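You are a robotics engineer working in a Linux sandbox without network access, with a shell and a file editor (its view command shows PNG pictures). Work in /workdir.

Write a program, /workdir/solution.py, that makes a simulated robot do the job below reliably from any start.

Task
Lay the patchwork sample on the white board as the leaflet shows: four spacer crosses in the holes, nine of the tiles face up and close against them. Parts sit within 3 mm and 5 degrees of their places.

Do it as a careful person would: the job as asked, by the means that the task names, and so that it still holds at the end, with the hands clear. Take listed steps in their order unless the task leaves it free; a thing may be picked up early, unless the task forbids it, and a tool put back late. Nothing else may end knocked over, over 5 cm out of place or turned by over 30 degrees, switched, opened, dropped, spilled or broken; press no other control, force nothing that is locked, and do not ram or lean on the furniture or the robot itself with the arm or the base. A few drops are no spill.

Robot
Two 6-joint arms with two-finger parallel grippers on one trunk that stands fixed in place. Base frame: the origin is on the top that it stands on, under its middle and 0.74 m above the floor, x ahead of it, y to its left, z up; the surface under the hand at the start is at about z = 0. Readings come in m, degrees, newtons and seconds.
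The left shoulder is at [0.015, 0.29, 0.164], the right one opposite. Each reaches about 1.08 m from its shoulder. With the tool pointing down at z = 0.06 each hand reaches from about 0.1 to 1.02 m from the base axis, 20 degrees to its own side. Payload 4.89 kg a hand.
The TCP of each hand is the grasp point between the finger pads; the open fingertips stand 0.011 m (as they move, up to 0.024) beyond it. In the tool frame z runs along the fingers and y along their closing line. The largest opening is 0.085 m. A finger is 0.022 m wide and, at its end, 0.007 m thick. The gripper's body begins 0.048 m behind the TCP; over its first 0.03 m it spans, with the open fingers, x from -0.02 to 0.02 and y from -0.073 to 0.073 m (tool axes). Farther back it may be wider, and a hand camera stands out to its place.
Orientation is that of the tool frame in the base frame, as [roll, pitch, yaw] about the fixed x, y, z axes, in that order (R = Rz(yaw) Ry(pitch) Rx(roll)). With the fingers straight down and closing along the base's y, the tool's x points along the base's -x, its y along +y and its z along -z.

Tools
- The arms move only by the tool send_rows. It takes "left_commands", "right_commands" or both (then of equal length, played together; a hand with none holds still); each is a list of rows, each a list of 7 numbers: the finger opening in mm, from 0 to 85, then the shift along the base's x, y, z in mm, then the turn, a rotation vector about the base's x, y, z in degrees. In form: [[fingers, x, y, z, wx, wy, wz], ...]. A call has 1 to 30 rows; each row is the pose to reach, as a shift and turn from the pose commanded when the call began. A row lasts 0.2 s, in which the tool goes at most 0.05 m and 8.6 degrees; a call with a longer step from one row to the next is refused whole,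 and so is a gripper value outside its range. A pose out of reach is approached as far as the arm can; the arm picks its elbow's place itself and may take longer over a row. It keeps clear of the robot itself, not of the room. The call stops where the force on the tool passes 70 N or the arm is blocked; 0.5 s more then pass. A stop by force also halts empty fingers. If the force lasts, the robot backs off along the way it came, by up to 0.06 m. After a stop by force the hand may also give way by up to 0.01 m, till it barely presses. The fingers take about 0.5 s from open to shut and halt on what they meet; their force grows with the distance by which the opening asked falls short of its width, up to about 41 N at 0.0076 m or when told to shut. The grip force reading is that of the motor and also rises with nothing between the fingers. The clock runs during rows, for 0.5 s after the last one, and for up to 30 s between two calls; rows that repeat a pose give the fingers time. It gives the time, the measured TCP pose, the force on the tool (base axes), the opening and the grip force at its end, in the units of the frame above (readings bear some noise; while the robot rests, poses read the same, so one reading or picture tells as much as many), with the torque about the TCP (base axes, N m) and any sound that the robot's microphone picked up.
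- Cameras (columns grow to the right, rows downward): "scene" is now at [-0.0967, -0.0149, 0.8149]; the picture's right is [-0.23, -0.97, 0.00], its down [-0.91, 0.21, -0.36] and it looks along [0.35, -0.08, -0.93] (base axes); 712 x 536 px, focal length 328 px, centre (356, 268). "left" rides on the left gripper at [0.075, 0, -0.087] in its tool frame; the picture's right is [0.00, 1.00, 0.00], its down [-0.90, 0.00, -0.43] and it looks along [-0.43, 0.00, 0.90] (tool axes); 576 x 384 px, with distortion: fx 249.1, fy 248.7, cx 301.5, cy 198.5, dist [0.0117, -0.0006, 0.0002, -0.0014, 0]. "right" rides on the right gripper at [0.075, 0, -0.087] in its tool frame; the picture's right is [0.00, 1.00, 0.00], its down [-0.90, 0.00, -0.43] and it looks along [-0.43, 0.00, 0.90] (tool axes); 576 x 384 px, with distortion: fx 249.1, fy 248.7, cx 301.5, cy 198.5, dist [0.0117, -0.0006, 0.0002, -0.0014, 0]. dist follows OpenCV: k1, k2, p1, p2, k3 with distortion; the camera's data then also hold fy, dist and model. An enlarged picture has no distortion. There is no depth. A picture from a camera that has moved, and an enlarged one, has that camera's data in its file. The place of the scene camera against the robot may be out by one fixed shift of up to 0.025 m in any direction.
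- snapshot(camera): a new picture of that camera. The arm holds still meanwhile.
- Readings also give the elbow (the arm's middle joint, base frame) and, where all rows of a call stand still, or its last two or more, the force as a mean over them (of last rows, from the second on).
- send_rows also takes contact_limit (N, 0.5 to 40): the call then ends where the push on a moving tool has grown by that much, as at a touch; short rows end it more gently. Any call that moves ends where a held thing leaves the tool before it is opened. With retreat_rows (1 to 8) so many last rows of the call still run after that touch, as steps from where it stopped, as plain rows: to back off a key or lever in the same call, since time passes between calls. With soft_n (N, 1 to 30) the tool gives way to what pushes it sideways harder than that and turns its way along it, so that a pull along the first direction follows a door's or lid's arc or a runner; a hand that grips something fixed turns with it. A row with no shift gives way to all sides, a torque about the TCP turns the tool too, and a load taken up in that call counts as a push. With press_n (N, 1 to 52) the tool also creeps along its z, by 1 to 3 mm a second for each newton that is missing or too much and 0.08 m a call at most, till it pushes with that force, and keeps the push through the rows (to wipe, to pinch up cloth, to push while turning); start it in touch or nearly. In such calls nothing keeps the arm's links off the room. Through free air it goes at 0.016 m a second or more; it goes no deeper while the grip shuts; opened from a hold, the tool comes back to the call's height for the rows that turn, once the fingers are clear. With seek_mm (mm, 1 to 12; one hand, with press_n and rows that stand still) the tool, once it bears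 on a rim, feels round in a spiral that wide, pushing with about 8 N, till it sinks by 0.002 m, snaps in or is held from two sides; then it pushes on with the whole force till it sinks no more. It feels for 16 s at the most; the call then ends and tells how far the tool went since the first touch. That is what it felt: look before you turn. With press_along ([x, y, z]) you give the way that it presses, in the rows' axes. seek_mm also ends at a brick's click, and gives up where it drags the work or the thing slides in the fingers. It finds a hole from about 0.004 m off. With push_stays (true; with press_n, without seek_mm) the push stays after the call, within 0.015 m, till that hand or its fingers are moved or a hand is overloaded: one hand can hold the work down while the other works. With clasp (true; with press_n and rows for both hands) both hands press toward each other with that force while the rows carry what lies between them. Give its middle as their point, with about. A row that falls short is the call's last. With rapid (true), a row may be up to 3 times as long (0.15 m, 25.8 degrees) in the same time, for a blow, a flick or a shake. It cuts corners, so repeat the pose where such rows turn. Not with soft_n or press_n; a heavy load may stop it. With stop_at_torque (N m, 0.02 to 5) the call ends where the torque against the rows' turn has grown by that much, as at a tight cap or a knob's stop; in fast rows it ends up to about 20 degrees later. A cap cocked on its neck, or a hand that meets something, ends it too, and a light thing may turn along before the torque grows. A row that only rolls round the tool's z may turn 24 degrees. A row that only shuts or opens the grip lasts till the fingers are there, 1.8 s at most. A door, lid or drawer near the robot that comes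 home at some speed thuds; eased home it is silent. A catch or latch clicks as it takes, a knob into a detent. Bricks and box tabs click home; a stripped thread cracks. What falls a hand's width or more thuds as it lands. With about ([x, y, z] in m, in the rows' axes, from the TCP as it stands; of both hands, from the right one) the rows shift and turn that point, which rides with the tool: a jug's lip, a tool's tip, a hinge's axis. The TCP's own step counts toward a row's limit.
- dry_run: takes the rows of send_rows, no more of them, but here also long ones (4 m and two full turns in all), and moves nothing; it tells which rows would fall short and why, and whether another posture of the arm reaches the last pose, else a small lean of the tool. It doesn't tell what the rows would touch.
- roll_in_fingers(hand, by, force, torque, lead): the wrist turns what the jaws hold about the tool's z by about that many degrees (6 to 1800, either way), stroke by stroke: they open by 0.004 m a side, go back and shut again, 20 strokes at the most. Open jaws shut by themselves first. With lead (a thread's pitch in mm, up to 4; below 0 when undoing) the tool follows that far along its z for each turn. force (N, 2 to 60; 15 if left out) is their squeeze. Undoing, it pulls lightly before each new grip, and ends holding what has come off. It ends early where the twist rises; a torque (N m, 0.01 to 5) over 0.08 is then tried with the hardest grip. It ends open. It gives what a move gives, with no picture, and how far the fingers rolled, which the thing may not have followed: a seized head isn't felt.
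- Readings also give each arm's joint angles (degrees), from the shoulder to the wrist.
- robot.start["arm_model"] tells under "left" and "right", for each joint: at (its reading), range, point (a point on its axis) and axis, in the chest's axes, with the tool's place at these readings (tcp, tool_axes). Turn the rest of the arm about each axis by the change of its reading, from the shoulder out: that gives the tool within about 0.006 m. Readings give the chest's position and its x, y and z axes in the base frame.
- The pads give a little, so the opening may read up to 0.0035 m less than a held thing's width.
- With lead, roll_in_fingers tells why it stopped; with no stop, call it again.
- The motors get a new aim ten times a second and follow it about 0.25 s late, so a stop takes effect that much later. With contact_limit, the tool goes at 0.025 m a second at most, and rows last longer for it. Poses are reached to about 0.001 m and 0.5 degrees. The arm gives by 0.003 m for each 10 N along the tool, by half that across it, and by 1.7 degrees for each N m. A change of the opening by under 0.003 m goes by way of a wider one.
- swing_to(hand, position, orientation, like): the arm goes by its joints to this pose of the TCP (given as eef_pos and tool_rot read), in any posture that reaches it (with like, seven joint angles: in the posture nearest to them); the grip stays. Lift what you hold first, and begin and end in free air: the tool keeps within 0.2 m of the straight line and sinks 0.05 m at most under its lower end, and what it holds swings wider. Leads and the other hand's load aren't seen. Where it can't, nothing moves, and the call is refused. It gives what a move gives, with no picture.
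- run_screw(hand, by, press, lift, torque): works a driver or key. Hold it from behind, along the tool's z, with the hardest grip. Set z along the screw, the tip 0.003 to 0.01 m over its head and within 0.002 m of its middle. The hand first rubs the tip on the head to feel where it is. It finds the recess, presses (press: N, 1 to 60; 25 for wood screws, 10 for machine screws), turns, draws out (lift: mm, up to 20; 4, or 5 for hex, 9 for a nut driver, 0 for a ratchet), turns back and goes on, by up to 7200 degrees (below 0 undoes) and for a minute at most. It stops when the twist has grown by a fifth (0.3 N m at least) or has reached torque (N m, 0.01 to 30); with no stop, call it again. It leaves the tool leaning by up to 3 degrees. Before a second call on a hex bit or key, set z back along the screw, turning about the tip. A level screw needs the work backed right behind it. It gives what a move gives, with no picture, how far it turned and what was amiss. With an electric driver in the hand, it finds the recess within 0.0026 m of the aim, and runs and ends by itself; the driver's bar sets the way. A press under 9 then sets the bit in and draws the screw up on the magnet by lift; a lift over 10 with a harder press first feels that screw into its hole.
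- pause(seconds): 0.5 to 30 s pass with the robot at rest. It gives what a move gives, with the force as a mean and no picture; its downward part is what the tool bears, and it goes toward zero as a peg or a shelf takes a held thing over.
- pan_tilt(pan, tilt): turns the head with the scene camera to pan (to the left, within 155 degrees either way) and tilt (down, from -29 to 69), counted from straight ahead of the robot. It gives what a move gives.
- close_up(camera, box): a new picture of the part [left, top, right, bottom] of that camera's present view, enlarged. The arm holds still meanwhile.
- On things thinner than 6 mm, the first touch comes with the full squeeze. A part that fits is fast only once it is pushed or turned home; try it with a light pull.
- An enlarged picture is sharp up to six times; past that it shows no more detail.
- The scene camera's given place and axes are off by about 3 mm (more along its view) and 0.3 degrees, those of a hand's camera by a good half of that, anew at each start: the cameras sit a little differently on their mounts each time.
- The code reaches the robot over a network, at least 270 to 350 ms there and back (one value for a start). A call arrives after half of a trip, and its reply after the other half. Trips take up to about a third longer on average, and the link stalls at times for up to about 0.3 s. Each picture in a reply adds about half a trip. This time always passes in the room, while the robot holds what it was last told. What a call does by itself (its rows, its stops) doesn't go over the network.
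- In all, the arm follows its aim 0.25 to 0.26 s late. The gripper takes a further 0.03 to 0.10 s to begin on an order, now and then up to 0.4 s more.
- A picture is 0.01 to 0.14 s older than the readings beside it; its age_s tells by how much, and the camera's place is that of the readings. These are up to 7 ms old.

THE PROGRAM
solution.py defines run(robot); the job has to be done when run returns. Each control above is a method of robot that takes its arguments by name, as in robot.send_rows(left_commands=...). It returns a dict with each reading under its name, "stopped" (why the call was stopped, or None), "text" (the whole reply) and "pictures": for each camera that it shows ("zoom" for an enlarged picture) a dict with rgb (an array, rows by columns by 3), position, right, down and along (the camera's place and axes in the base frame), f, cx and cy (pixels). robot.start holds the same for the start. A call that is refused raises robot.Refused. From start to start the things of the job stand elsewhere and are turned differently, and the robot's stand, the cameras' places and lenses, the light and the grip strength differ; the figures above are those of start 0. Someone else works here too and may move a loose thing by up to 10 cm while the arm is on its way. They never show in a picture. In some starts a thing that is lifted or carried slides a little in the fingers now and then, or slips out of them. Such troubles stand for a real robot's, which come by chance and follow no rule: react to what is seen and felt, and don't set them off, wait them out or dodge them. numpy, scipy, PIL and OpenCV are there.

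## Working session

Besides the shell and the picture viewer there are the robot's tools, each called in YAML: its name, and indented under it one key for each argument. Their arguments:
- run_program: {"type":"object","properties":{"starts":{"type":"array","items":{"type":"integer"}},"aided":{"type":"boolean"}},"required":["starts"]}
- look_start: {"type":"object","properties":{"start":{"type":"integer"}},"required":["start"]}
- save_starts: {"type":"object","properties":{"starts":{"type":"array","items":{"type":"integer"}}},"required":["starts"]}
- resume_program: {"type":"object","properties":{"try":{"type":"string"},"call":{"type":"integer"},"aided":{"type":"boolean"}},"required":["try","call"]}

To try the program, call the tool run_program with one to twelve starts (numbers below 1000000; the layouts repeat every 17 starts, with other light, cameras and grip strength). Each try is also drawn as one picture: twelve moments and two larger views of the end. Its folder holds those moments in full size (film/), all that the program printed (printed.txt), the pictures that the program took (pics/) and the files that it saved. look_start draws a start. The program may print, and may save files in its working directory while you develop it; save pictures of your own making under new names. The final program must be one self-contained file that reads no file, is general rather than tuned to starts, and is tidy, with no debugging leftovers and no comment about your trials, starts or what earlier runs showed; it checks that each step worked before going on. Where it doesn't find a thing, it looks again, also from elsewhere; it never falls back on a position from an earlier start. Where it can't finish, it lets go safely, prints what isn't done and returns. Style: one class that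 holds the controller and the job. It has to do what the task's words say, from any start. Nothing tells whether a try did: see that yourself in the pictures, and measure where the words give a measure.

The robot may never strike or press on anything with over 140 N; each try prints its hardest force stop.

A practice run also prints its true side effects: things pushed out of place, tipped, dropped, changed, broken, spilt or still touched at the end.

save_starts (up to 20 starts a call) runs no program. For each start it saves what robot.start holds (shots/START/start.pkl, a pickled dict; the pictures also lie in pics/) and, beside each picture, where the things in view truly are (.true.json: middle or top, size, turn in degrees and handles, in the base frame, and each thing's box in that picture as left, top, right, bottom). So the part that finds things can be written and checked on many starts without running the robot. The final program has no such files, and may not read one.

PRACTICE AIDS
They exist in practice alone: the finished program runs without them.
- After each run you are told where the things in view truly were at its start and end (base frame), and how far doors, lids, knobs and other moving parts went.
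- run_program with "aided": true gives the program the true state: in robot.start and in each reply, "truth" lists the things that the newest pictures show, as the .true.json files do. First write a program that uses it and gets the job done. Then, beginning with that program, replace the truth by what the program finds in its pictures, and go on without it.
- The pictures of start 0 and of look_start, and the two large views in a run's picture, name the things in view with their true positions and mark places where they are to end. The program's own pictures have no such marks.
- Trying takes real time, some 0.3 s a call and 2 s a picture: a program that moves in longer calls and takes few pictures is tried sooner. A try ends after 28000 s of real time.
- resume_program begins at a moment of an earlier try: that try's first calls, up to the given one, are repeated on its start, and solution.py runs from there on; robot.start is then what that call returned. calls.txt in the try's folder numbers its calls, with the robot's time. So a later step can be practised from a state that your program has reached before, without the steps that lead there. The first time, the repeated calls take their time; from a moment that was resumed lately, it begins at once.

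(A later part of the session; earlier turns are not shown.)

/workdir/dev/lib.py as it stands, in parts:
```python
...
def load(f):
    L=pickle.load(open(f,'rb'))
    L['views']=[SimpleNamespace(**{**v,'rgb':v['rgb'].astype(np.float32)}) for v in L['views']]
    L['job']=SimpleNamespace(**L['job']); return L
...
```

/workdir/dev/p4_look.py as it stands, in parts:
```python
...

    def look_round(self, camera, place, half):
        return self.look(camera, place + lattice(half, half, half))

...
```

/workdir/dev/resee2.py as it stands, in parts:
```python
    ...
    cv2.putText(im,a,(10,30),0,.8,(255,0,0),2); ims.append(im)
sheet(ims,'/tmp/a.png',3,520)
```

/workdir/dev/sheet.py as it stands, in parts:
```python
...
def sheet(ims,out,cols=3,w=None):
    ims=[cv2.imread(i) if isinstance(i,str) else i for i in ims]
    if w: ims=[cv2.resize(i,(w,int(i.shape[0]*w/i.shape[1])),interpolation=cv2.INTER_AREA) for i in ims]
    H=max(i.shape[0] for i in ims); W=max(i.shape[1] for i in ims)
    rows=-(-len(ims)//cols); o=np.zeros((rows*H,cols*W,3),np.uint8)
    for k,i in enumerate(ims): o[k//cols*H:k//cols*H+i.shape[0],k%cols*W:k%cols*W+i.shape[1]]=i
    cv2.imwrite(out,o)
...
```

run_program:
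  starts: [85,86,87,88,90,93,94,96,97,99,100,101]

```text
start 85: the program ran to its end; ended at 2255 s after 947 calls; force stops 0; side effects: none; picture: runs/019_start85/film.png
truly, at the start (base frame, m): spacer cross middle [0.417, -0.238, 0.018], turned -27.0 degrees; spacer cross middle [0.45, -0.353, 0.027], turned -86.0 degrees; spacer cross middle [0.453, -0.398, 0.027], turned -86.0 degrees; spacer cross middle [0.35, -0.385, 0.018], turned 10.0 degrees; daisy tile middle [0.306, 0.268, 0.005], turned -77.0 degrees; trellis tile middle [0.281, -0.304, 0.005], turned 172.0 degrees; star tile middle [0.129, 0.28, 0.005], turned 76.0 degrees; diamond tile middle [0.42, 0.073, 0.005], turned -85.0 degrees; chequered tile middle [0.115, -0.076, 0.005], turned -140.0 degrees; petal tile middle [0.192, -0.268, 0.005], turned 136.0 degrees; square pattern tile middle [0.272, -0.417, 0.005], turned -18.0 degrees; lattice tile middle [0.429, 0.202, 0.005], turned 65.0 degrees; leaflet middle [0.6, 0.088, 0.133], turned -94.0 degrees; pattern card middle [0.621, -0.3, 0.111], turned -69.0 degrees; spacer stand middle [0.451, -0.376, 0.009], turned -86.0 degrees; striped tile middle [0.34, 0.08, 0.005], turned -90.0 degrees
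truly, at the end (base frame, m): spacer cross middle [0.348, -0.072, 0.027], turned 179.0 degrees; spacer cross middle [0.292, -0.072, 0.027], turned 180.0 degrees; spacer cross middle [0.348, -0.128, 0.027], turned 91.0 degrees; spacer cross middle [0.292, -0.128, 0.027], turned -90.0 degrees; daisy tile middle [0.32, -0.1, 0.023], turned 180.0 degrees; trellis tile middle [0.376, -0.1, 0.023], turned -90.0 degrees; star tile middle [0.264, -0.1, 0.023], turned -180.0 degrees; wheel tile middle [0.32, -0.043, 0.023], turned -90.0 degrees; diamond tile middle [0.32, -0.156, 0.023], turned -180.0 degrees; chequered tile middle [0.377, -0.044, 0.023], turned -90.0 degrees; petal tile middle [0.376, -0.155, 0.023], turned 91.0 degrees; square pattern tile middle [0.263, -0.044, 0.023], turned 0.0 degrees; lattice tile middle [0.264, -0.157, 0.023], turned -90.0 degrees

start 86: the program ran to its end; ended at 1826 s after 815 calls; force stops 0; side effects: none; picture: runs/019_start86/film.png
truly, at the start (base frame, m): spacer cross middle [0.36, -0.224, 0.018], turned -143.0 degrees; spacer cross middle [0.374, -0.277, 0.018], turned -125.0 degrees; spacer cross middle [0.282, -0.369, 0.018], turned 140.0 degrees; daisy tile middle [0.329, 0.241, 0.005], turned -100.0 degrees; trellis tile middle [0.295, -0.231, 0.005], turned -74.0 degrees; star tile middle [0.06, 0.15, 0.005], turned 135.0 degrees; wheel tile middle [0.06, -0.244, 0.005], turned 144.0 degrees; diamond tile middle [0.418, 0.141, 0.005], turned 77.0 degrees; chequered tile middle [0.168, 0.088, 0.005], turned -19.0 degrees; petal tile middle [0.12, -0.069, 0.005], turned -76.0 degrees; lattice tile middle [0.428, 0.217, 0.005], turned -88.0 degrees; leaflet middle [0.577, 0.074,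 0.133], turned -87.0 degrees; pattern card middle [0.565, -0.371, 0.111], turned -86.0 degrees; striped tile middle [0.34, 0.13, 0.005], turned -90.0 degrees; spacer stand middle [0.42, -0.31, 0.009], turned -90.0 degrees; cube pattern tile middle [0.25, 0.22, 0.005], turned -90.0 degrees
truly, at the end (base frame, m): spacer cross middle [0.348, -0.022, 0.027], turned 90.0 degrees; spacer cross middle [0.292, -0.078, 0.027], turned 0.0 degrees; spacer cross middle [0.348, -0.078, 0.027], turned -90.0 degrees; spacer cross middle [0.292, -0.022, 0.027], turned -90.0 degrees; daisy tile middle [0.32, -0.051, 0.023], turned -180.0 degrees; trellis tile middle [0.377, -0.05, 0.023], turned -90.0 degrees; star tile middle [0.264, -0.05, 0.023], turned -180.0 degrees; wheel tile middle [0.32, 0.006, 0.023], turned 89.0 degrees; diamond tile middle [0.32, -0.106, 0.023], turned -180.0 degrees; chequered tile middle [0.376, 0.007, 0.023], turned 90.0 degrees; petal tile middle [0.376, -0.106, 0.023], turned -180.0 degrees; square pattern tile middle [0.264, 0.006, 0.023], turned -90.0 degrees; lattice tile middle [0.264, -0.106, 0.023], turned 90.0 degrees

start 87: the program ran to its end; ended at 2859 s after 1137 calls; force stops 0; side effects: none; picture: runs/019_start87/film.png
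truly, at the start (base frame, m): spacer cross middle [0.429, -0.045, 0.018], turned 2.0 degrees; spacer cross middle [0.207, -0.127, 0.018], turned -81.0 degrees; spacer cross middle [0.297, -0.23, 0.018], turned -43.0 degrees; spacer cross middle [0.419, -0.304, 0.027], turned -81.0 degrees; daisy tile middle [0.318, 0.327, 0.005], turned -90.0 degrees; trellis tile middle [0.275, -0.154, 0.005], turned -84.0 degrees; star tile middle [0.355, 0.435, 0.005], turned 154.0 degrees; wheel tile middle [0.136, -0.197, 0.005], turned 82.0 degrees; diamond tile middle [0.372, 0.209, 0.005], turned -110.0 degrees; chequered tile middle [0.018, 0.118, 0.005], turned 113.0 degrees; petal tile middle [0.1, 0.017, 0.005], turned -22.0 degrees; square pattern tile middle [0.227, -0.236, 0.005], turned -134.0 degrees; lattice tile middle [0.396, 0.308, 0.005], turned 140.0 degrees; pattern card middle [0.572, -0.225, 0.111], turned -103.0 degrees; leaflet middle [0.586, 0.233, 0.133], turned -97.0 degrees; spacer stand middle [0.408, -0.237, 0.009], turned -81.0 degrees
truly, at the end (base frame, m): spacer cross middle [0.242, 0.022, 0.027], turned -90.0 degrees; spacer cross middle [0.298, 0.022, 0.027], turned -180.0 degrees; spacer cross middle [0.242, 0.078, 0.027], turned 0.0 degrees; spacer cross middle [0.298, 0.078, 0.027], turned -89.0 degrees; daisy tile middle [0.27, 0.05, 0.023], turned 180.0 degrees; trellis tile middle [0.326, 0.05, 0.023], turned 0.0 degrees; star tile middle [0.214, 0.05, 0.023], turned 90.0 degrees; wheel tile middle [0.27, 0.107, 0.023], turned -90.0 degrees; diamond tile middle [0.27, -0.006, 0.023], turned 90.0 degrees; chequered tile middle [0.325, 0.106, 0.023], turned 90.0 degrees; petal tile middle [0.326, -0.005, 0.023], turned -90.0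 degrees; square pattern tile middle [0.215, 0.107, 0.023], turned 180.0 degrees; lattice tile middle [0.214, -0.006, 0.023], turned 90.0 degrees

start 88: the program ran to its end; ended at 2065 s after 961 calls; force stops 0; side effects: none; picture: runs/019_start88/film.png
truly, at the start (base frame, m): spacer cross middle [0.487, -0.234, 0.018], turned -92.0 degrees; spacer cross middle [0.352, -0.222, 0.009], turned -126.0 degrees; spacer cross middle [0.353, -0.27, 0.009], turned -80.0 degrees; spacer cross middle [0.42, -0.328, 0.027], turned -90.0 degrees; daisy tile middle [0.369, 0.257, 0.005], turned -87.0 degrees; trellis tile middle [0.301, -0.202, 0.005], turned -74.0 degrees; star tile middle [0.274, 0.415, 0.005], turned -102.0 degrees; wheel tile middle [0.088, -0.15, 0.005], turned -69.0 degrees; diamond tile middle [0.415, 0.162, 0.005], turned 19.0 degrees; chequered tile middle [0.256, 0.184, 0.005], turned 78.0 degrees; petal tile middle [0.193, -0.16, 0.005], turned 65.0 degrees; square pattern tile middle [0.27, -0.319, 0.005], turned -104.0 degrees; lattice tile middle [0.396, 0.356, 0.005], turned -60.0 degrees; pattern card middle [0.614, -0.283, 0.111], turned -81.0 degrees; leaflet middle [0.608, 0.146, 0.133], turned -93.0 degrees; spacer stand middle [0.42, -0.26, 0.009], turned -90.0 degrees
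truly, at the end (base frame, m): spacer cross middle [0.292, 0.028, 0.027], turned -90.0 degrees; spacer cross middle [0.348, -0.028, 0.027], turned 0.0 degrees; spacer cross middle [0.292, -0.028, 0.027], turned 90.0 degrees; spacer cross middle [0.348, 0.028, 0.027], turned 0.0 degrees; daisy tile middle [0.319, 0.0, 0.023], turned -90.0 degrees; trellis tile middle [0.377, 0.0, 0.023], turned 0.0 degrees; star tile middle [0.264, -0.001, 0.023], turned 90.0 degrees; wheel tile middle [0.32, 0.056, 0.023], turned -180.0 degrees; diamond tile middle [0.319, -0.056, 0.023], turned -90.0 degrees; chequered tile middle [0.376, 0.056, 0.023], turned 90.0 degrees; petal tile middle [0.376, -0.056, 0.023], turned 90.0 degrees; square pattern tile middle [0.264, 0.055, 0.023], turned 180.0 degrees; lattice tile middle [0.264, -0.057, 0.023], turned -180.0 degrees

start 90: the program ran to its end; ended at 2220 s after 957 calls; force stops 0; side effects: none; picture: runs/019_start90/film.png
truly, at the start (base frame, m): spacer cross middle [0.307, -0.213, 0.018], turned -120.0 degrees; spacer cross middle [0.387, -0.19, 0.018], turned 179.0 degrees; spacer cross middle [0.449, -0.406, 0.018], turned -128.0 degrees; spacer cross middle [0.351, -0.463, 0.018], turned -138.0 degrees; daisy tile middle [0.292, 0.238, 0.005], turned -63.0 degrees; trellis tile middle [0.215, -0.221, 0.005], turned -92.0 degrees; star tile middle [0.185, 0.303, 0.005], turned 100.0 degrees; diamond tile middle [0.364, 0.138, 0.005], turned 99.0 degrees; chequered tile middle [0.097, 0.055, 0.005], turned -69.0 degrees; petal tile middle [-0.001, -0.156, 0.005], turned 91.0 degrees; square pattern tile middle [0.25, -0.361, 0.005], turned -108.0 degrees; lattice tile middle [0.404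, 0.242, 0.005], turned -97.0 degrees; pattern card middle [0.601, -0.25, 0.111], turned -100.0 degrees; leaflet middle [0.574, 0.114, 0.133], turned -95.0 degrees; spacer stand middle [0.37, -0.31, 0.009], turned -90.0 degrees
truly, at the end (base frame, m): spacer cross middle [0.242, -0.078, 0.027], turned -180.0 degrees; spacer cross middle [0.298, -0.022, 0.027], turned 0.0 degrees; spacer cross middle [0.242, -0.022, 0.027], turned -180.0 degrees; spacer cross middle [0.298, -0.078, 0.027], turned -90.0 degrees; daisy tile middle [0.27, -0.049, 0.023], turned -90.0 degrees; trellis tile middle [0.326, -0.05, 0.023], turned 90.0 degrees; star tile middle [0.213, -0.051, 0.023], turned 0.0 degrees; wheel tile middle [0.269, 0.006, 0.023], turned 90.0 degrees; diamond tile middle [0.27, -0.106, 0.023], turned 0.0 degrees; chequered tile middle [0.326, 0.007, 0.023], turned 90.0 degrees; petal tile middle [0.325, -0.105, 0.023], turned 0.0 degrees; square pattern tile middle [0.214, 0.006, 0.023], turned -90.0 degrees; lattice tile middle [0.215, -0.107, 0.023], turned -180.0 degrees

start 93: the program ran to its end; ended at 1595 s after 714 calls; force stops 0; side effects: none; picture: runs/019_start93/film.png
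truly, at the start (base frame, m): spacer cross middle [0.369, -0.249, 0.018], turned 82.0 degrees; spacer cross middle [0.342, -0.346, 0.018], turned 7.0 degrees; spacer cross middle [0.481, -0.403, 0.009], turned 80.0 degrees; spacer cross middle [0.453, -0.467, 0.018], turned -176.0 degrees; daisy tile middle [0.369, 0.248, 0.005], turned -165.0 degrees; trellis tile middle [0.319, -0.289, 0.005], turned -93.0 degrees; star tile middle [0.254, 0.363, 0.005], turned -72.0 degrees; diamond tile middle [0.484, 0.005, 0.005], turned -75.0 degrees; chequered tile middle [0.222, 0.076, 0.005], turned -44.0 degrees; petal tile middle [0.127, -0.204, 0.005], turned 109.0 degrees; square pattern tile middle [0.337, -0.476, 0.005], turned -73.0 degrees; lattice tile middle [0.485, 0.155, 0.005], turned -35.0 degrees; pattern card middle [0.582, -0.368, 0.111], turned -89.0 degrees; leaflet middle [0.646, 0.055, 0.133], turned -88.0 degrees; spacer stand middle [0.438, -0.342, 0.009], turned -100.0 degrees
truly, at the end (base frame, m): spacer cross middle [0.292, -0.072, 0.027], turned 90.0 degrees; spacer cross middle [0.292, -0.128, 0.027], turned -90.0 degrees; spacer cross middle [0.348, -0.072, 0.027], turned -90.0 degrees; spacer cross middle [0.348, -0.128, 0.027], turned -90.0 degrees; daisy tile middle [0.32, -0.1, 0.023], turned 90.0 degrees; trellis tile middle [0.377, -0.1, 0.023], turned -90.0 degrees; star tile middle [0.264, -0.1, 0.023], turned 179.0 degrees; wheel tile middle [0.321, -0.044, 0.023], turned 180.0 degrees; diamond tile middle [0.32, -0.156, 0.023], turned 0.0 degrees; chequered tile middle [0.376, -0.044, 0.023], turned -90.0 degrees; petal tile middle [0.375, -0.157, 0.023], turned 0.0 degrees; square pattern tile middle [0.265, -0.045, 0.023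], turned 0.0 degrees; lattice tile middle [0.263, -0.156, 0.023], turned 0.0 degrees

start 94: the program ran to its end; ended at 3136 s after 850 calls; force stops 0; side effects: none; picture: runs/019_start94/film.png
truly, at the start (base frame, m): spacer cross middle [0.399, -0.118, 0.011], turned -89.0 degrees; spacer cross middle [0.422, -0.185, 0.018], turned -171.0 degrees; spacer cross middle [0.359, -0.251, 0.018], turned 172.0 degrees; spacer cross middle [0.481, -0.191, 0.027], turned -90.0 degrees; daisy tile middle [0.428, 0.299, 0.005], turned -94.0 degrees; trellis tile middle [0.309, -0.127, 0.005], turned 58.0 degrees; wheel tile middle [0.2, -0.251, 0.005], turned 169.0 degrees; diamond tile middle [0.422, 0.215, 0.005], turned -77.0 degrees; chequered tile middle [0.229, 0.241, 0.005], turned 55.0 degrees; petal tile middle [0.157, -0.037, 0.005], turned 143.0 degrees; square pattern tile middle [0.279, -0.255, 0.005], turned -99.0 degrees; lattice tile middle [0.349, 0.416, 0.005], turned 93.0 degrees; pattern card middle [0.614, -0.216, 0.111], turned -85.0 degrees; spacer stand middle [0.481, -0.123, 0.009], turned -90.0 degrees; leaflet middle [0.644, 0.166, 0.133], turned -94.0 degrees; cube pattern tile middle [0.25, 0.32, 0.005], turned -90.0 degrees
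truly, at the end (base frame, m): spacer cross middle [0.348, 0.078, 0.027], turned 0.0 degrees; spacer cross middle [0.292, 0.078, 0.027], turned -90.0 degrees; spacer cross middle [0.292, 0.022, 0.027], turned -180.0 degrees; spacer cross middle [0.348, 0.022, 0.027], turned 0.0 degrees; daisy tile middle [0.32, 0.05, 0.023], turned -90.0 degrees; trellis tile middle [0.376, 0.05, 0.023], turned -1.0 degrees; star tile middle [0.201, 0.4, 0.005], turned -108.0 degrees; wheel tile middle [0.25, -0.112, 0.005], turned 76.0 degrees; diamond tile middle [0.422, 0.215, 0.005], turned -77.0 degrees; chequered tile middle [0.229, 0.241, 0.005], turned 55.0 degrees; petal tile middle [0.157, -0.037, 0.005], turned 143.0 degrees; square pattern tile middle [0.279, -0.255, 0.005], turned -99.0 degrees; lattice tile middle [0.349, 0.416, 0.005], turned 93.0 degrees; striped tile middle [0.34, 0.23, 0.005], turned -90.0 degrees; cube pattern tile middle [0.25, 0.32, 0.005], turned -90.0 degrees; leaflet middle [0.644, 0.166, 0.133], turned -94.0 degrees
Not done: the left tile, the right tile, the near tile, the far left tile, the far right tile, the near left tile, the near right tile

start 96: the program ran to its end; ended at 2194 s after 918 calls; force stops 0; side effects: none; picture: runs/019_start96/film.png
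truly, at the start (base frame, m): spacer cross middle [0.422, -0.108, 0.018], turned 139.0 degrees; spacer cross middle [0.428, -0.191, 0.018], turned -96.0 degrees; spacer cross middle [0.444, -0.337, 0.018], turned 97.0 degrees; spacer cross middle [0.453, -0.388, 0.018], turned -83.0 degrees; daisy tile middle [0.299, 0.271, 0.005], turned 141.0 degrees; trellis tile middle [0.284, -0.217, 0.005], turned 80.0 degrees; star tile middle [0.071, 0.259, 0.005], turned 145.0 degrees; wheel tile middle [0.194, -0.386, 0.005], turned 39.0 degrees; diamond tile middle [0.395, 0.119, 0.005], turned -97.0 degrees; chequered tile middle [0.105, 0.07, 0.005], turned 21.0 degrees; petal tile middle [0.102, -0.182, 0.005], turned 22.0 degrees; square pattern tile middle [0.176, -0.264, 0.005], turned 170.0 degrees; lattice tile middle [0.389, 0.244, 0.005], turned 161.0 degrees; leaflet middle [0.58, 0.075, 0.133], turned -94.0 degrees; pattern card middle [0.592, -0.292, 0.111], turned -94.0 degrees; striped tile middle [0.29, 0.13, 0.005], turned -90.0 degrees
truly, at the end (base frame, m): spacer cross middle [0.298, -0.022, 0.027], turned -90.0 degrees; spacer cross middle [0.242, -0.022, 0.027], turned 180.0 degrees; spacer cross middle [0.298, -0.078, 0.027], turned -180.0 degrees; spacer cross middle [0.242, -0.078, 0.027], turned 0.0 degrees; daisy tile middle [0.27, -0.05, 0.023], turned -90.0 degrees; trellis tile middle [0.326, -0.05, 0.023], turned 180.0 degrees; star tile middle [0.214, -0.05, 0.023], turned -90.0 degrees; wheel tile middle [0.27, 0.006, 0.023], turned 180.0 degrees; diamond tile middle [0.27, -0.107, 0.023], turned -90.0 degrees; chequered tile middle [0.325, 0.007, 0.023], turned -90.0 degrees; petal tile middle [0.326, -0.106, 0.023], turned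 90.0 degrees; square pattern tile middle [0.214, 0.006, 0.023], turned 91.0 degrees; lattice tile middle [0.215, -0.105, 0.023], turned 90.0 degrees

start 97: the program ran to its end; ended at 1941 s after 883 calls; force stops 0; side effects: none; picture: runs/019_start97/film.png
truly, at the start (base frame, m): spacer cross middle [0.376, -0.198, 0.011], turned 105.0 degrees; spacer cross middle [0.27, -0.156, 0.018], turned -37.0 degrees; spacer cross middle [0.302, -0.372, 0.018], turned 9.0 degrees; spacer cross middle [0.41, -0.445, 0.018], turned 55.0 degrees; daisy tile middle [0.361, 0.3, 0.005], turned -74.0 degrees; trellis tile middle [0.328, -0.198, 0.005], turned -86.0 degrees; star tile middle [0.177, 0.342, 0.005], turned 103.0 degrees; wheel tile middle [0.075, -0.251, 0.005], turned -71.0 degrees; diamond tile middle [0.427, 0.184, 0.005], turned 149.0 degrees; chequered tile middle [0.211, 0.188, 0.005], turned 29.0 degrees; petal tile middle [0.143, -0.066, 0.005], turned -103.0 degrees; square pattern tile middle [0.298, -0.285, 0.005], turned -94.0 degrees; lattice tile middle [0.452, 0.294, 0.005], turned -129.0 degrees; pattern card middle [0.644, -0.258, 0.111], turned -90.0 degrees; spacer stand middle [0.463, -0.269, 0.009], turned -77.0 degrees; leaflet middle [0.631, 0.122, 0.133], turned -98.0 degrees
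truly, at the end (base frame, m): spacer cross middle [0.292, -0.028, 0.027], turned 0.0 degrees; spacer cross middle [0.348, -0.028, 0.027], turned 180.0 degrees; spacer cross middle [0.348, 0.028, 0.027], turned 0.0 degrees; spacer cross middle [0.292, 0.028, 0.027], turned 0.0 degrees; daisy tile middle [0.32, 0.0, 0.023], turned -90.0 degrees; trellis tile middle [0.377, 0.0, 0.023], turned 0.0 degrees; star tile middle [0.264, 0.0, 0.023], turned -90.0 degrees; wheel tile middle [0.32, 0.057, 0.023], turned 0.0 degrees; diamond tile middle [0.32, -0.057, 0.023], turned 90.0 degrees; chequered tile middle [0.376, 0.055, 0.023], turned 90.0 degrees; petal tile middle [0.376, -0.056, 0.023], turned 90.0 degrees; square pattern tile middle [0.265, 0.055, 0.023], turned -90.0 degrees; lattice tile middle [0.263, -0.056, 0.023], turned 90.0 degrees

start 99: the program ran to its end; ended at 3162 s after 874 calls; force stops 0; side effects: none; picture: runs/019_start99/film.png
truly, at the start (base frame, m): spacer cross middle [0.464, -0.057, 0.027], turned -110.0 degrees; spacer cross middle [0.259, -0.15, 0.018], turned -155.0 degrees; spacer cross middle [0.321, -0.118, 0.018], turned -107.0 degrees; spacer cross middle [0.3, -0.216, 0.018], turned -140.0 degrees; daisy tile middle [0.201, 0.344, 0.005], turned -99.0 degrees; trellis tile middle [0.274, -0.026, 0.005], turned -44.0 degrees; star tile middle [0.329, 0.422, 0.005], turned -3.0 degrees; wheel tile middle [0.108, -0.167, 0.005], turned 82.0 degrees; diamond tile middle [0.433, 0.24, 0.005], turned 89.0 degrees; chequered tile middle [0.016, 0.251, 0.005], turned 32.0 degrees; petal tile middle [0.025, 0.106, 0.005], turned -105.0 degrees; square pattern tile middle [0.16, -0.035, 0.005],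 turned -46.0 degrees; lattice tile middle [0.441, 0.453, 0.005], turned 66.0 degrees; pattern card middle [0.612, -0.047, 0.111], turned -88.0 degrees; spacer stand middle [0.442, -0.121, 0.009], turned -110.0 degrees; leaflet middle [0.602, 0.309, 0.133], turned -92.0 degrees
truly, at the end (base frame, m): spacer cross middle [0.298, 0.178, 0.027], turned -92.0 degrees; spacer cross middle [0.242, 0.122, 0.027], turned -90.0 degrees; spacer cross middle [0.298, 0.122, 0.027], turned -90.0 degrees; spacer cross middle [0.242, 0.178, 0.027], turned 0.0 degrees; daisy tile middle [0.269, 0.149, 0.023], turned 90.0 degrees; trellis tile middle [0.326, 0.15, 0.023], turned -90.0 degrees; star tile middle [0.329, 0.422, 0.005], turned -3.0 degrees; wheel tile middle [0.193, 0.008, 0.026], turned 110.0 degrees; diamond tile middle [0.433, 0.24, 0.005], turned 89.0 degrees; chequered tile middle [0.016, 0.251, 0.005], turned 32.0 degrees; petal tile middle [0.025, 0.106, 0.005], turned -105.0 degrees; square pattern tile middle [0.16, -0.035, 0.005], turned -46.0 degrees; lattice tile middle [0.441, 0.453, 0.005], turned 66.0 degrees; striped tile middle [0.29, 0.33, 0.005], turned -90.0 degrees; cube pattern tile middle [0.2, 0.42, 0.005], turned -90.0 degrees; leaflet middle [0.602, 0.309, 0.133], turned -92.0 degrees
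Not done: the left tile, the right tile, the near tile, the far left tile, the far right tile, the near left tile, the near right tile

start 100: the program ran to its end; ended at 1809 s after 658 calls; force stops 0; side effects: none; picture: runs/019_start100/film.png
truly, at the start (base frame, m): spacer cross middle [0.442, -0.208, 0.018], turned -104.0 degrees; spacer cross middle [0.449, -0.321, 0.009], turned 70.0 degrees; spacer cross middle [0.318, -0.374, 0.018], turned 124.0 degrees; spacer cross middle [0.298, -0.458, 0.018], turned 175.0 degrees; daisy tile middle [0.274, 0.175, 0.005], turned -88.0 degrees; trellis tile middle [0.274, -0.281, 0.005], turned -150.0 degrees; star tile middle [0.091, 0.23, 0.005], turned 159.0 degrees; wheel tile middle [0.046, -0.287, 0.005], turned -71.0 degrees; diamond tile middle [0.375, 0.091, 0.005], turned 100.0 degrees; chequered tile middle [0.125, 0.109, 0.005], turned 73.0 degrees; petal tile middle [0.174, -0.268, 0.005], turned 34.0 degrees; square pattern tile middle [0.214, -0.385, 0.005], turned 141.0 degrees; lattice tile middle [0.373, 0.192, 0.005], turned -49.0 degrees; pattern card middle [0.578, -0.325, 0.111], turned -97.0 degrees; leaflet middle [0.552, 0.09, 0.133], turned -88.0 degrees; spacer stand middle [0.37, -0.36, 0.009], turned -90.0 degrees
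truly, at the end (base frame, m): spacer cross middle [0.298, -0.128, 0.027], turned -85.0 degrees; spacer cross middle [0.242, -0.072, 0.027], turned 179.0 degrees; spacer cross middle [0.298, -0.072, 0.027], turned 90.0 degrees; spacer cross middle [0.324, -0.151, 0.027], turned -79.0 degrees; daisy tile middle [0.269, -0.1, 0.023], turned -91.0 degrees; trellis tile middle [0.294, -0.221, 0.017], turned -126.0 degrees; star tile middle [0.091, 0.23, 0.005], turned 159.0 degrees; wheel tile middle [0.046, -0.287, 0.005], turned -71.0 degrees; diamond tile middle [0.375, 0.091, 0.005], turned 100.0 degrees; chequered tile middle [0.125, 0.109, 0.005], turned 73.0 degrees; petal tile middle [0.174, -0.268, 0.005], turned 34.0 degrees; lattice tile middle [0.373, 0.192, 0.005], turned -49.0 degrees; spacer stand middle [0.37, -0.36, 0.009], turned -90.0 degrees; striped tile middle [0.29, 0.08, 0.005], turned -90.0 degrees; cube pattern tile middle [0.2, 0.17, 0.005], turned -90.0 degrees; pattern card middle [0.578, -0.325, 0.111], turned -97.0 degrees
Not done: the near right cross, the far tile, the left tile, the right tile, the near tile, the far left tile, the far right tile, the near left tile, the near right tile

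start 101: the program ran to its end; ended at 2084 s after 950 calls; force stops 0; side effects: none; picture: runs/019_start101/film.png
truly, at the start (base frame, m): spacer cross middle [0.469, -0.089, 0.018], turned -87.0 degrees; spacer cross middle [0.41, -0.246, 0.027], turned -92.0 degrees; spacer cross middle [0.408, -0.291, 0.027], turned -92.0 degrees; spacer cross middle [0.444, -0.409, 0.011], turned 15.0 degrees; daisy tile middle [0.324, 0.26, 0.005], turned -91.0 degrees; trellis tile middle [0.392, -0.136, 0.005], turned -90.0 degrees; star tile middle [0.136, 0.271, 0.005], turned -54.0 degrees; wheel tile middle [0.231, -0.304, 0.005], turned 62.0 degrees; diamond tile middle [0.465, 0.193, 0.005], turned -45.0 degrees; chequered tile middle [0.11, 0.094, 0.005], turned -164.0 degrees; petal tile middle [0.21, -0.196, 0.005], turned 9.0 degrees; square pattern tile middle [0.321, -0.241, 0.005], turned -72.0 degrees; lattice tile middle [0.407, 0.29, 0.005], turned -55.0 degrees; leaflet middle [0.659, 0.16, 0.133], turned -88.0 degrees; pattern card middle [0.626, -0.201, 0.111], turned -76.0 degrees; spacer stand middle [0.409, -0.269, 0.009], turned -92.0 degrees
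truly, at the end (base frame, m): spacer cross middle [0.292, 0.028, 0.027], turned -90.0 degrees; spacer cross middle [0.348, -0.028, 0.027], turned -90.0 degrees; spacer cross middle [0.292, -0.028, 0.027], turned -90.0 degrees; spacer cross middle [0.348, 0.028, 0.027], turned -90.0 degrees; daisy tile middle [0.32, 0.001, 0.023], turned -180.0 degrees; trellis tile middle [0.376, 0.0, 0.023], turned -90.0 degrees; star tile middle [0.264, 0.0, 0.023], turned 180.0 degrees; wheel tile middle [0.32, 0.056, 0.023], turned 90.0 degrees; diamond tile middle [0.32, -0.056, 0.023], turned 0.0 degrees; chequered tile middle [0.376, 0.057, 0.023], turned 90.0 degrees; petal tile middle [0.375, -0.057, 0.023], turned 90.0 degrees; square pattern tile middle [0.265, 0.056, 0.023], turned 180.0 degrees; lattice tile middle [0.264, -0.055, 0.023], turned -180.0 degrees
```

```bash
cd /workdir; for d in runs/019_start*; do echo -n "${d##*start}: $(grep -c 'INJECTED drop of cross' $d/trace.txt)c $(grep -c 'INJECTED.*tile' $d/trace.txt)t $(grep -c Trouble $d/trace.txt)T; "; done; echo; for d in runs/019_start*; do grep 'Trouble' $d/trace.txt | grep -v 'dropped\|left the tool\|fingers are' | cut -c17-150 | uniq -c | sed "s/^ */${d##*start}: /"; done; for s in 94 99 100; do grep -A2 INJECTED runs/019_start$s/trace.txt | tail -3 | cut -c1-330; done
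```

```text
100: 9c 2t 14T; 101: 3c 12t 15T; 85: 5c 8t 14T; 86: 5c 6t 12T; 87: 8c 9t 20T; 88: 6c 8t 16T; 90: 5c 9t 15T; 93: 4c 2t 6T; 94: 3c 5t 16T; 96: 3c 9t 14T; 97: 2c 13t 15T; 99: 6c 3t 18T; 
100: 1 the near right cross: row 1 steps farther than a row can; nothing moved.
100: 1 the near right cross: the cross is not where it was.
100: 1 the near right cross: the left hand was stopped on its way down: stopped in row 13 (left hand): the force on the tool changed by as mu
85: 1 the far left cross: the right hand was stopped on its way down: stopped in row 6 (right hand): the force on the tool changed by as muc
86: 1 the near left tile: the near left tile is not where it was.
87: 2 the middle tile: the middle tile is not where it was.
87: 1 the far right tile: the far right tile is not seen.
90: 1 the far left cross: the cross is not where it was.
94: 8 the left tile: the left tile is not seen.
96: 1 the near left cross: the right hand was stopped on its way down: stopped in row 11 (right hand): the force on the tool changed by as m
99: 1 the far left cross: the left hand was stopped on its way down: stopped in row 11 (left hand): the force on the tool changed by as much
99: 8 the left tile: the left tile is not seen.
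!! INJECTED drop of left tile at [-46.9, -84.6, 60.0]
!! Trouble with the left tile: the right arm did not get through: dropped.
1115.7 #450 survey tiles 8 crosses [([292.0, 21.8, 26.5], (0.0)), ([292.3, 77.4, 26.5], (0.0)), ([348.1, 77.9, 26.5], (0.0)), ([348.4, 22.0, 26.5], (0.0))] misfits [((0, 0), [0.5, 0.2, 0.0], (0.2)), ((1, 0), [0.3, 0.0, 0.0], (0.5))] cpu 18.3
!! INJECTED drop of left tile at [-74.6, -114.9, 55.7]
!! Trouble with the left tile: the left arm did not get through: dropped.
1157.2 #474 survey tiles 8 crosses [([242.6, 177.8, 26.5], (0.0)), ([242.4, 122.0, 26.5], (0.0)), ([298.4, 122.0, 26.5], (0.0)), ([297.7, 177.9, 26.5], (0.0))] misfits [((0, 0), [0.4, 0.1, 0.0], (0.1)), ((1, 0), [0.2, 0.1, 0.0], (0.2))] cpu 17.5
!! INJECTED drop of cross at [-70.3, -65.2, 58.6]
!! Trouble with the near right cross: the right arm did not get through: dropped.
!! Not done: the near right cross, the far tile, the left tile, the right tile, the near tile, the far left tile, the far right tile, the near left tile, the near right tile
```

```bash
cd /workdir/dev; python3 - <<'EOF'
from lib import *
ims=[]
for s in (94,99,100):
    V=pickle.load(open(f'../runs/019_start{s}/log.pkl','rb'))['views']
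    k=[i for i,v in enumerate(V) if 'survey' in v['by'] and 'look_round' in v['by']][-1]
    for j in {94:(0,2),99:(0,4),100:(0,2)}[s]:
        im=np.ascontiguousarray(V[k+j]['rgb'][:,:,::-1]); cv2.putText(im,f'{s}:{k+j}',(5,25),0,.9,(255,0,0),2); ims.append(im)
sheet(ims,'/tmp/a.png',2,560)
EOF
```

```text
(no output)
```

View /tmp/a.png

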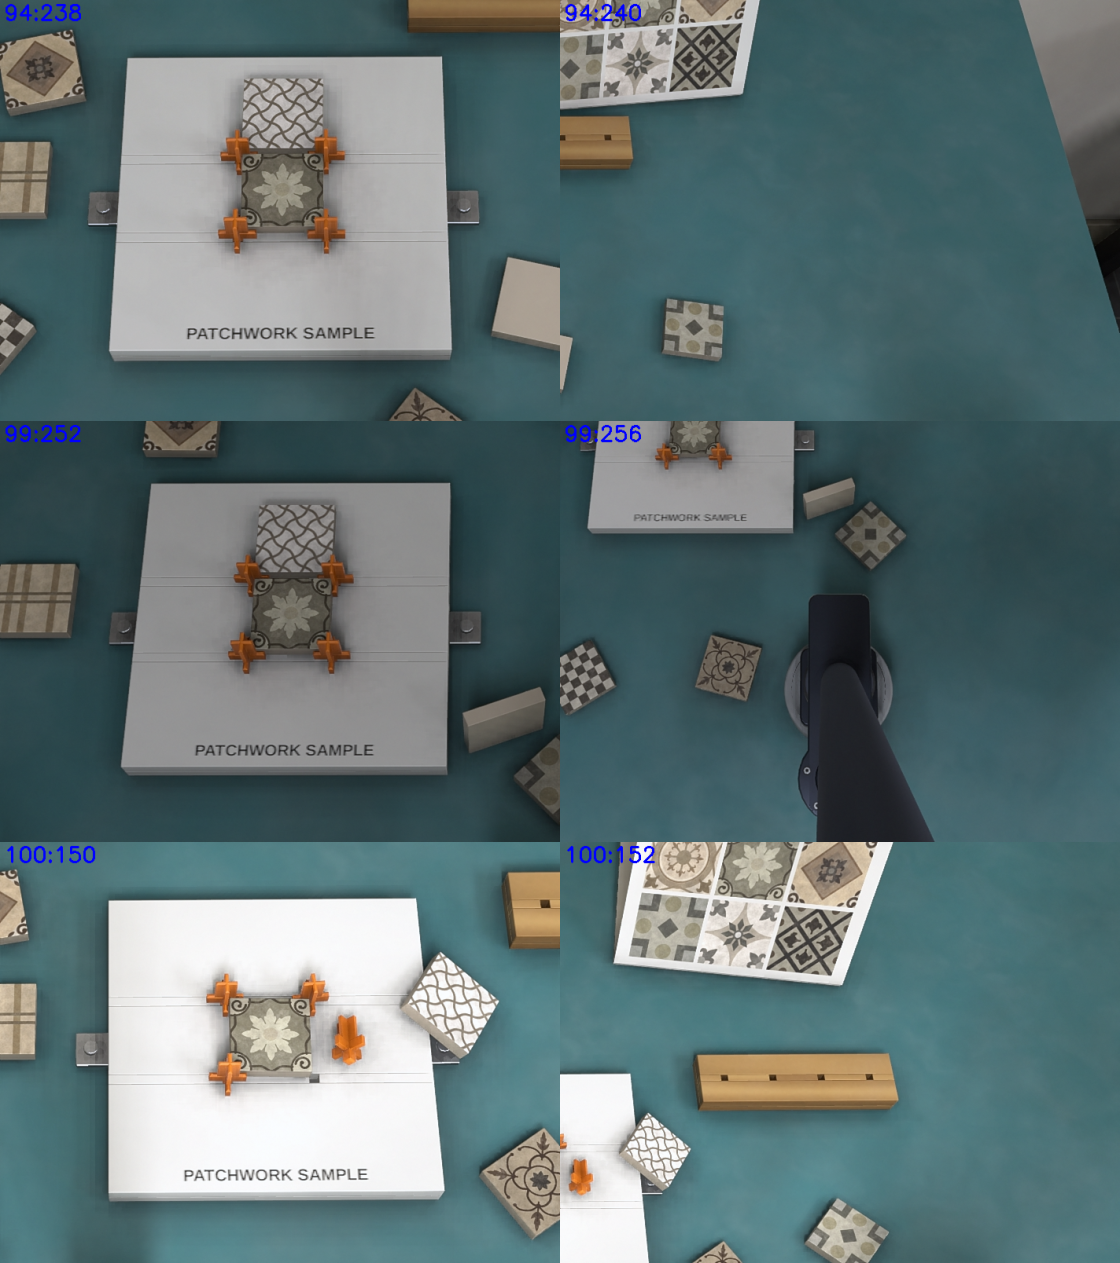

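```bash
cd /workdir; sed -n '/plan middle tile/,$p' runs/019_start100/trace.txt | grep -v 'settle' | cut -c1-235 | sed 's/survey tiles/S/; s/stopped in row/row/; s/the force on the tool changed.*/FORCE/' | head -48
```

```text
 767.9 #295 plan middle tile at [272.7, 174.3, 10.0] left park 55 lean 0.0 w 52 open 64 free 9.0 cost 0.8 goal [0.0, 0.0, 10.0] cpu 1.5
 780.8 #299 see v69 middle tile [273.6, 174.7, 10.0] tilt 0.0 change [1.0, 0.4, 0.0] [0.0, 0.0, 0.0]
!! INJECTED drop of middle tile at [0.0, 0.0, 56.0]
!! Trouble with the middle tile: the left arm did not get through: dropped.
 807.4 #315 S 9 crosses [([241.9, -72.1, 26.5], (0.0)), ([298.0, -128.1, 26.5], (0.0)), ([242.6, -127.6, 26.5], (0.0)), ([298.6, -71.2, 26.5], (0.0)), ([185.0, -137.1, 35.5], (0.0))] misfits [((0, 0), [0.1, 0.7, 0.0], (0.5))
 807.4 #315 plan far tile at [275.0, -281.7, 10.0] left park 55 lean 0.0 w 52 open 64 free 9.0 cost 2.2 goal [56.3, 0.0, 10.0] cpu 2.0
 831.5 #320 see v77 far tile [274.3, -281.3, 10.0] tilt 0.0 change [-0.6, 0.5, 0.0] [0.0, 0.0, -0.0]
!! INJECTED drop of far tile at [51.9, -15.1, 56.0]
!! Trouble with the far tile: the left arm did not get through: dropped.
 866.9 #341 S 9 crosses [([241.9, -72.1, 26.5], (0.0)), ([298.0, -128.1, 26.5], (0.0)), ([298.6, -71.2, 26.5], (0.0)), ([184.9, -137.0, 35.5], (0.0))] misfits [((0, 0), [0.1, 0.7, 0.0], (0.5))] cpu 14.0
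 866.9 #341 plan cross at [184.9, -137.0, 18.0] right park 55 lean 0.0 w 12 open 32 free 48.4 cost 1.4 goal [-28.0, -28.0, -9.0] cpu 1.9
 866.9 #341 plan cross at [184.9, -137.0, 18.0] right park 55 lean 0.0 w 12 open 32 free 48.4 cost 1.4 goal [-28.0, -28.0, -9.0] cpu 1.8
 895.3 #345 see v85 cross [205.0, -137.1, 33.6] tilt 75.3 change [20.0, -0.1, 15.6] [43.2, -96.6, -23.7]
 895.3 #345 plan cross at [205.0, -137.1, 33.6] right park 55 lean 54.0 w 12 open 32 free 4.5 cost 10.2 goal [-28.0, -28.0, -9.0] cpu 2.2
 907.4 #347 send NOT REACHED right {} None off [4.3, 0.7, 7.7] [20.8, 10.3, -18.3] force [-0.5, -0.2, -0.1]
!! Trouble with the near right cross: row 1 steps farther than a row can; nothing moved.
 914.0 #357 S 9 crosses [([241.9, -72.1, 26.5], (0.0)), ([298.0, -128.1, 26.5], (0.0)), ([298.6, -71.2, 26.5], (0.0)), ([184.5, -137.2, 35.5], (0.0))] misfits [((0, 0), [0.1, 0.7, 0.0], (0.5))] cpu 16.6
 914.0 #357 plan cross at [184.5, -137.2, 18.0] right park 55 lean 0.0 w 12 open 32 free 36.5 cost 1.4 goal [-28.0, -28.0, -9.0] cpu 1.9
 914.0 #357 plan cross at [184.5, -137.2, 18.0] right park 55 lean 0.0 w 12 open 32 free 36.5 cost 1.4 goal [-28.0, -28.0, -9.0] cpu 2.3
 943.4 #360 see v93 cross [205.1, -136.8, 33.6] tilt 75.3 change [20.5, 0.4, 15.6] [41.9, -97.0, -22.0]
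 943.4 #360 plan cross at [205.1, -136.8, 33.6] right park 55 lean 0.0 w 24 open 44 free 4.5 cost 10.2 goal [-74.3, -55.2, 15.6] cpu 6.9
 963.1 #364 see v94 cross [205.0, -137.0, 33.6] tilt 75.3 change [-0.0, -0.2, 0.0] [0.0, -0.0, -0.3]
 991.2 #375 held v94 [0.0, 0.0, 0.0] [0.0, 0.0, 0.0] gap 0.0238 F [0.12, 0.03, 0.06]
1005.2 #385 lower True off [0.1, 0.3, 0.1] [0.0, -0.1, -0.0]
1010.8 #389 see v95 cross [195.9, -155.2, 33.6] tilt 75.3 change [0.2, -0.0, -0.0] [0.0, 0.0, 0.4]
1010.8 #389 plan cross at [195.9, -155.2, 33.6] left park 55 lean 54.0 w 12 open 32 free 4.5 cost 2.2 goal [-28.0, -28.0, -9.0] cpu 2.4
1029.1 #394 see v96 cross [195.6, -155.0, 33.6] tilt 75.3 change [-0.3, 0.2, 0.0] [0.0, -0.0, 0.0]
1057.6 #406 held v97 [0.1, 0.0, -0.1] [0.1, -0.0, -0.9] gap 0.014 F [-0.14, -0.48, -0.02]
1082.5 #420 creep F6 n10  went 0.2 at [242.0, -148.2, 60.3] force [-0.16, 0.27, 5.69] 
1099.6 #421 creep F8 n4 {'seek_mm': 4} went 0.7 at [238.2, -147.6, 59.6] force [-0.74, 0.07, 7.93] 
1099.6 #421 lower False off [-4.5, 0.3, 9.2] [0.0, -0.2, 2.0]
1104.2 #425 held v98 [-5.0, -0.4, 4.1] [-0.7, -13.6, -1.6] gap 0.014 F [0.02, -0.35, 0.31]
1108.8 #428 held v99 [-0.0, 0.0, -0.1] [-0.0, 0.0, 0.1] gap 0.014 F [-0.11, -0.25, 0.1]
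1128.2 #439 creep F6 n10  went -0.1 at [242.0, -144.1, 65.1] force [-0.81, -0.23, 5.65] 
1145.2 #440 creep F8 n4 {'seek_mm': 4} went 7.5 at [236.3, -144.7, 57.6] force [-1.13, -0.23, 7.42] 
1145.2 #440 lower True off [-6.4, -0.6, 3.6] [-0.0, -0.2, 3.7]
!! Trouble with the near right cross: the cross is not where it was.
1160.3 #445 send NOT REACHED left {} None off [-1.5, 2.8, -4.0] [0.2, -0.1, -0.3] force [0.0, 0.4, 0.1]
1163.5 #454 S 9 crosses [([241.9, -72.1, 26.5], (0.0)), ([298.0, -128.1, 26.5], (0.0)), ([298.6, -71.2, 26.5], (0.0)), ([229.0, -121.4, 35.5], (0.0))] misfits [((0, 0), [0.8, 0.3, 0.0], (1.2))] cpu 15.7
1163.5 #454 plan cross at [229.0, -121.4, 18.0] right park 55 lean 0.0 w 12 open 32 free 12.0 cost 1.4 goal [-28.0, -28.0, -9.0] cpu 1.5
1163.5 #454 plan cross at [229.0, -121.4, 18.0] right park 55 lean 0.0 w 12 open 32 free 12.0 cost 1.4 goal [-28.0, -28.0, -9.0] cpu 1.6
1193.2 #458 see v108 cross [232.5, -106.0, 30.4] tilt 78.7 change [3.6, 15.4, 12.4] [99.1, 24.2, -19.7]
1193.2 #458 plan cross at [232.5, -106.0, 30.4] left park 55 lean 54.0 w 12 open 32 free 4.5 cost 2.1 goal [-28.0, -28.0, -9.0] cpu 2.6
1213.4 #463 see v109 cross [232.7, -106.0, 30.4] tilt 78.7 change [0.1, -0.0, 0.0] [-0.0, -0.0, 0.5]
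!! INJECTED drop of cross at [-36.7, -19.0, 46.3]
!! Trouble with the near right cross: the left arm did not get through: dropped.
1258.8 #487 S 9 crosses [([241.9, -72.1, 26.5], (0.0)), ([298.0, -128.1, 26.5], (0.0)), ([298.6, -71.2, 26.5], (0.0)), ([196.1, -225.7, 9.0], (78.7))] misfits [((0, 0), [0.8, 0.3, 0.0], (1.2))] cpu 18.1
1258.8 #487 plan cross at [186.7, -211.3, 12.4] left park 55 lean 0.0 w 12 open 32 free -0.5 cost 35.5 goal [-64.2, 87.3, 12.4] cpu 12.7
```

```bash
cd /workdir; ls; ls dev; wc -l dev/p*.py; cat dev/build.sh; cat dev/ed.py
```

```text
__pycache__
dev
pics
runs
shots
solution.py
start0
view
bak014
bak015
bak016
bak017
build.sh
ed.py
ends.py
fake.py
hist.py
last.py
lib.py
mc.py
mont.py
off.py
p0_head.py
p1_arm.py
p2_vision.py
p3_motion.py
p4_look.py
p5_job.py
plot.py
reheld.py
replay.py
resee.py
resee2.py
sheet.py
t1.py
t10.py
t11.py
t12.py
t13.py
t2.py
t3.py
t4.py
t5.py
t6.py
t7.py
t8.py
t9.py
v.py
x_collect1.py
x_collect2.py
x_drop.py
x_drop2.py
x_exp3.py
x_exp4.py
x_log.py
x_trace.py
xlib.py
  155 dev/p0_head.py
  175 dev/p1_arm.py
  373 dev/p2_vision.py
  183 dev/p3_motion.py
  256 dev/p4_look.py
  377 dev/p5_job.py
   15 dev/plot.py
 1534 total
#!/bin/bash
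# usage: build.sh [suffix files...]
cd /workdir; cat dev/p[0-9]*.py "$@" > solution.py; python3 -m py_compile solution.py && wc -l solution.py
def sub(f,a,b):
    s=open(f).read(); assert s.count(a)==1,(f,a,s.count(a)); open(f,'w').write(s.replace(a,b))
def between(f,a,b,new):
    s=open(f).read(); i=s.index(a); j=s.index(b,i) if b else len(s); open(f,'w').write(s[:i]+new+s[j:])
H,A,V,M,K,J,T=['/workdir/dev/'+n+'.py' for n in 'p0_head p1_arm p2_vision p3_motion p4_look p5_job x_trace'.split()]
```

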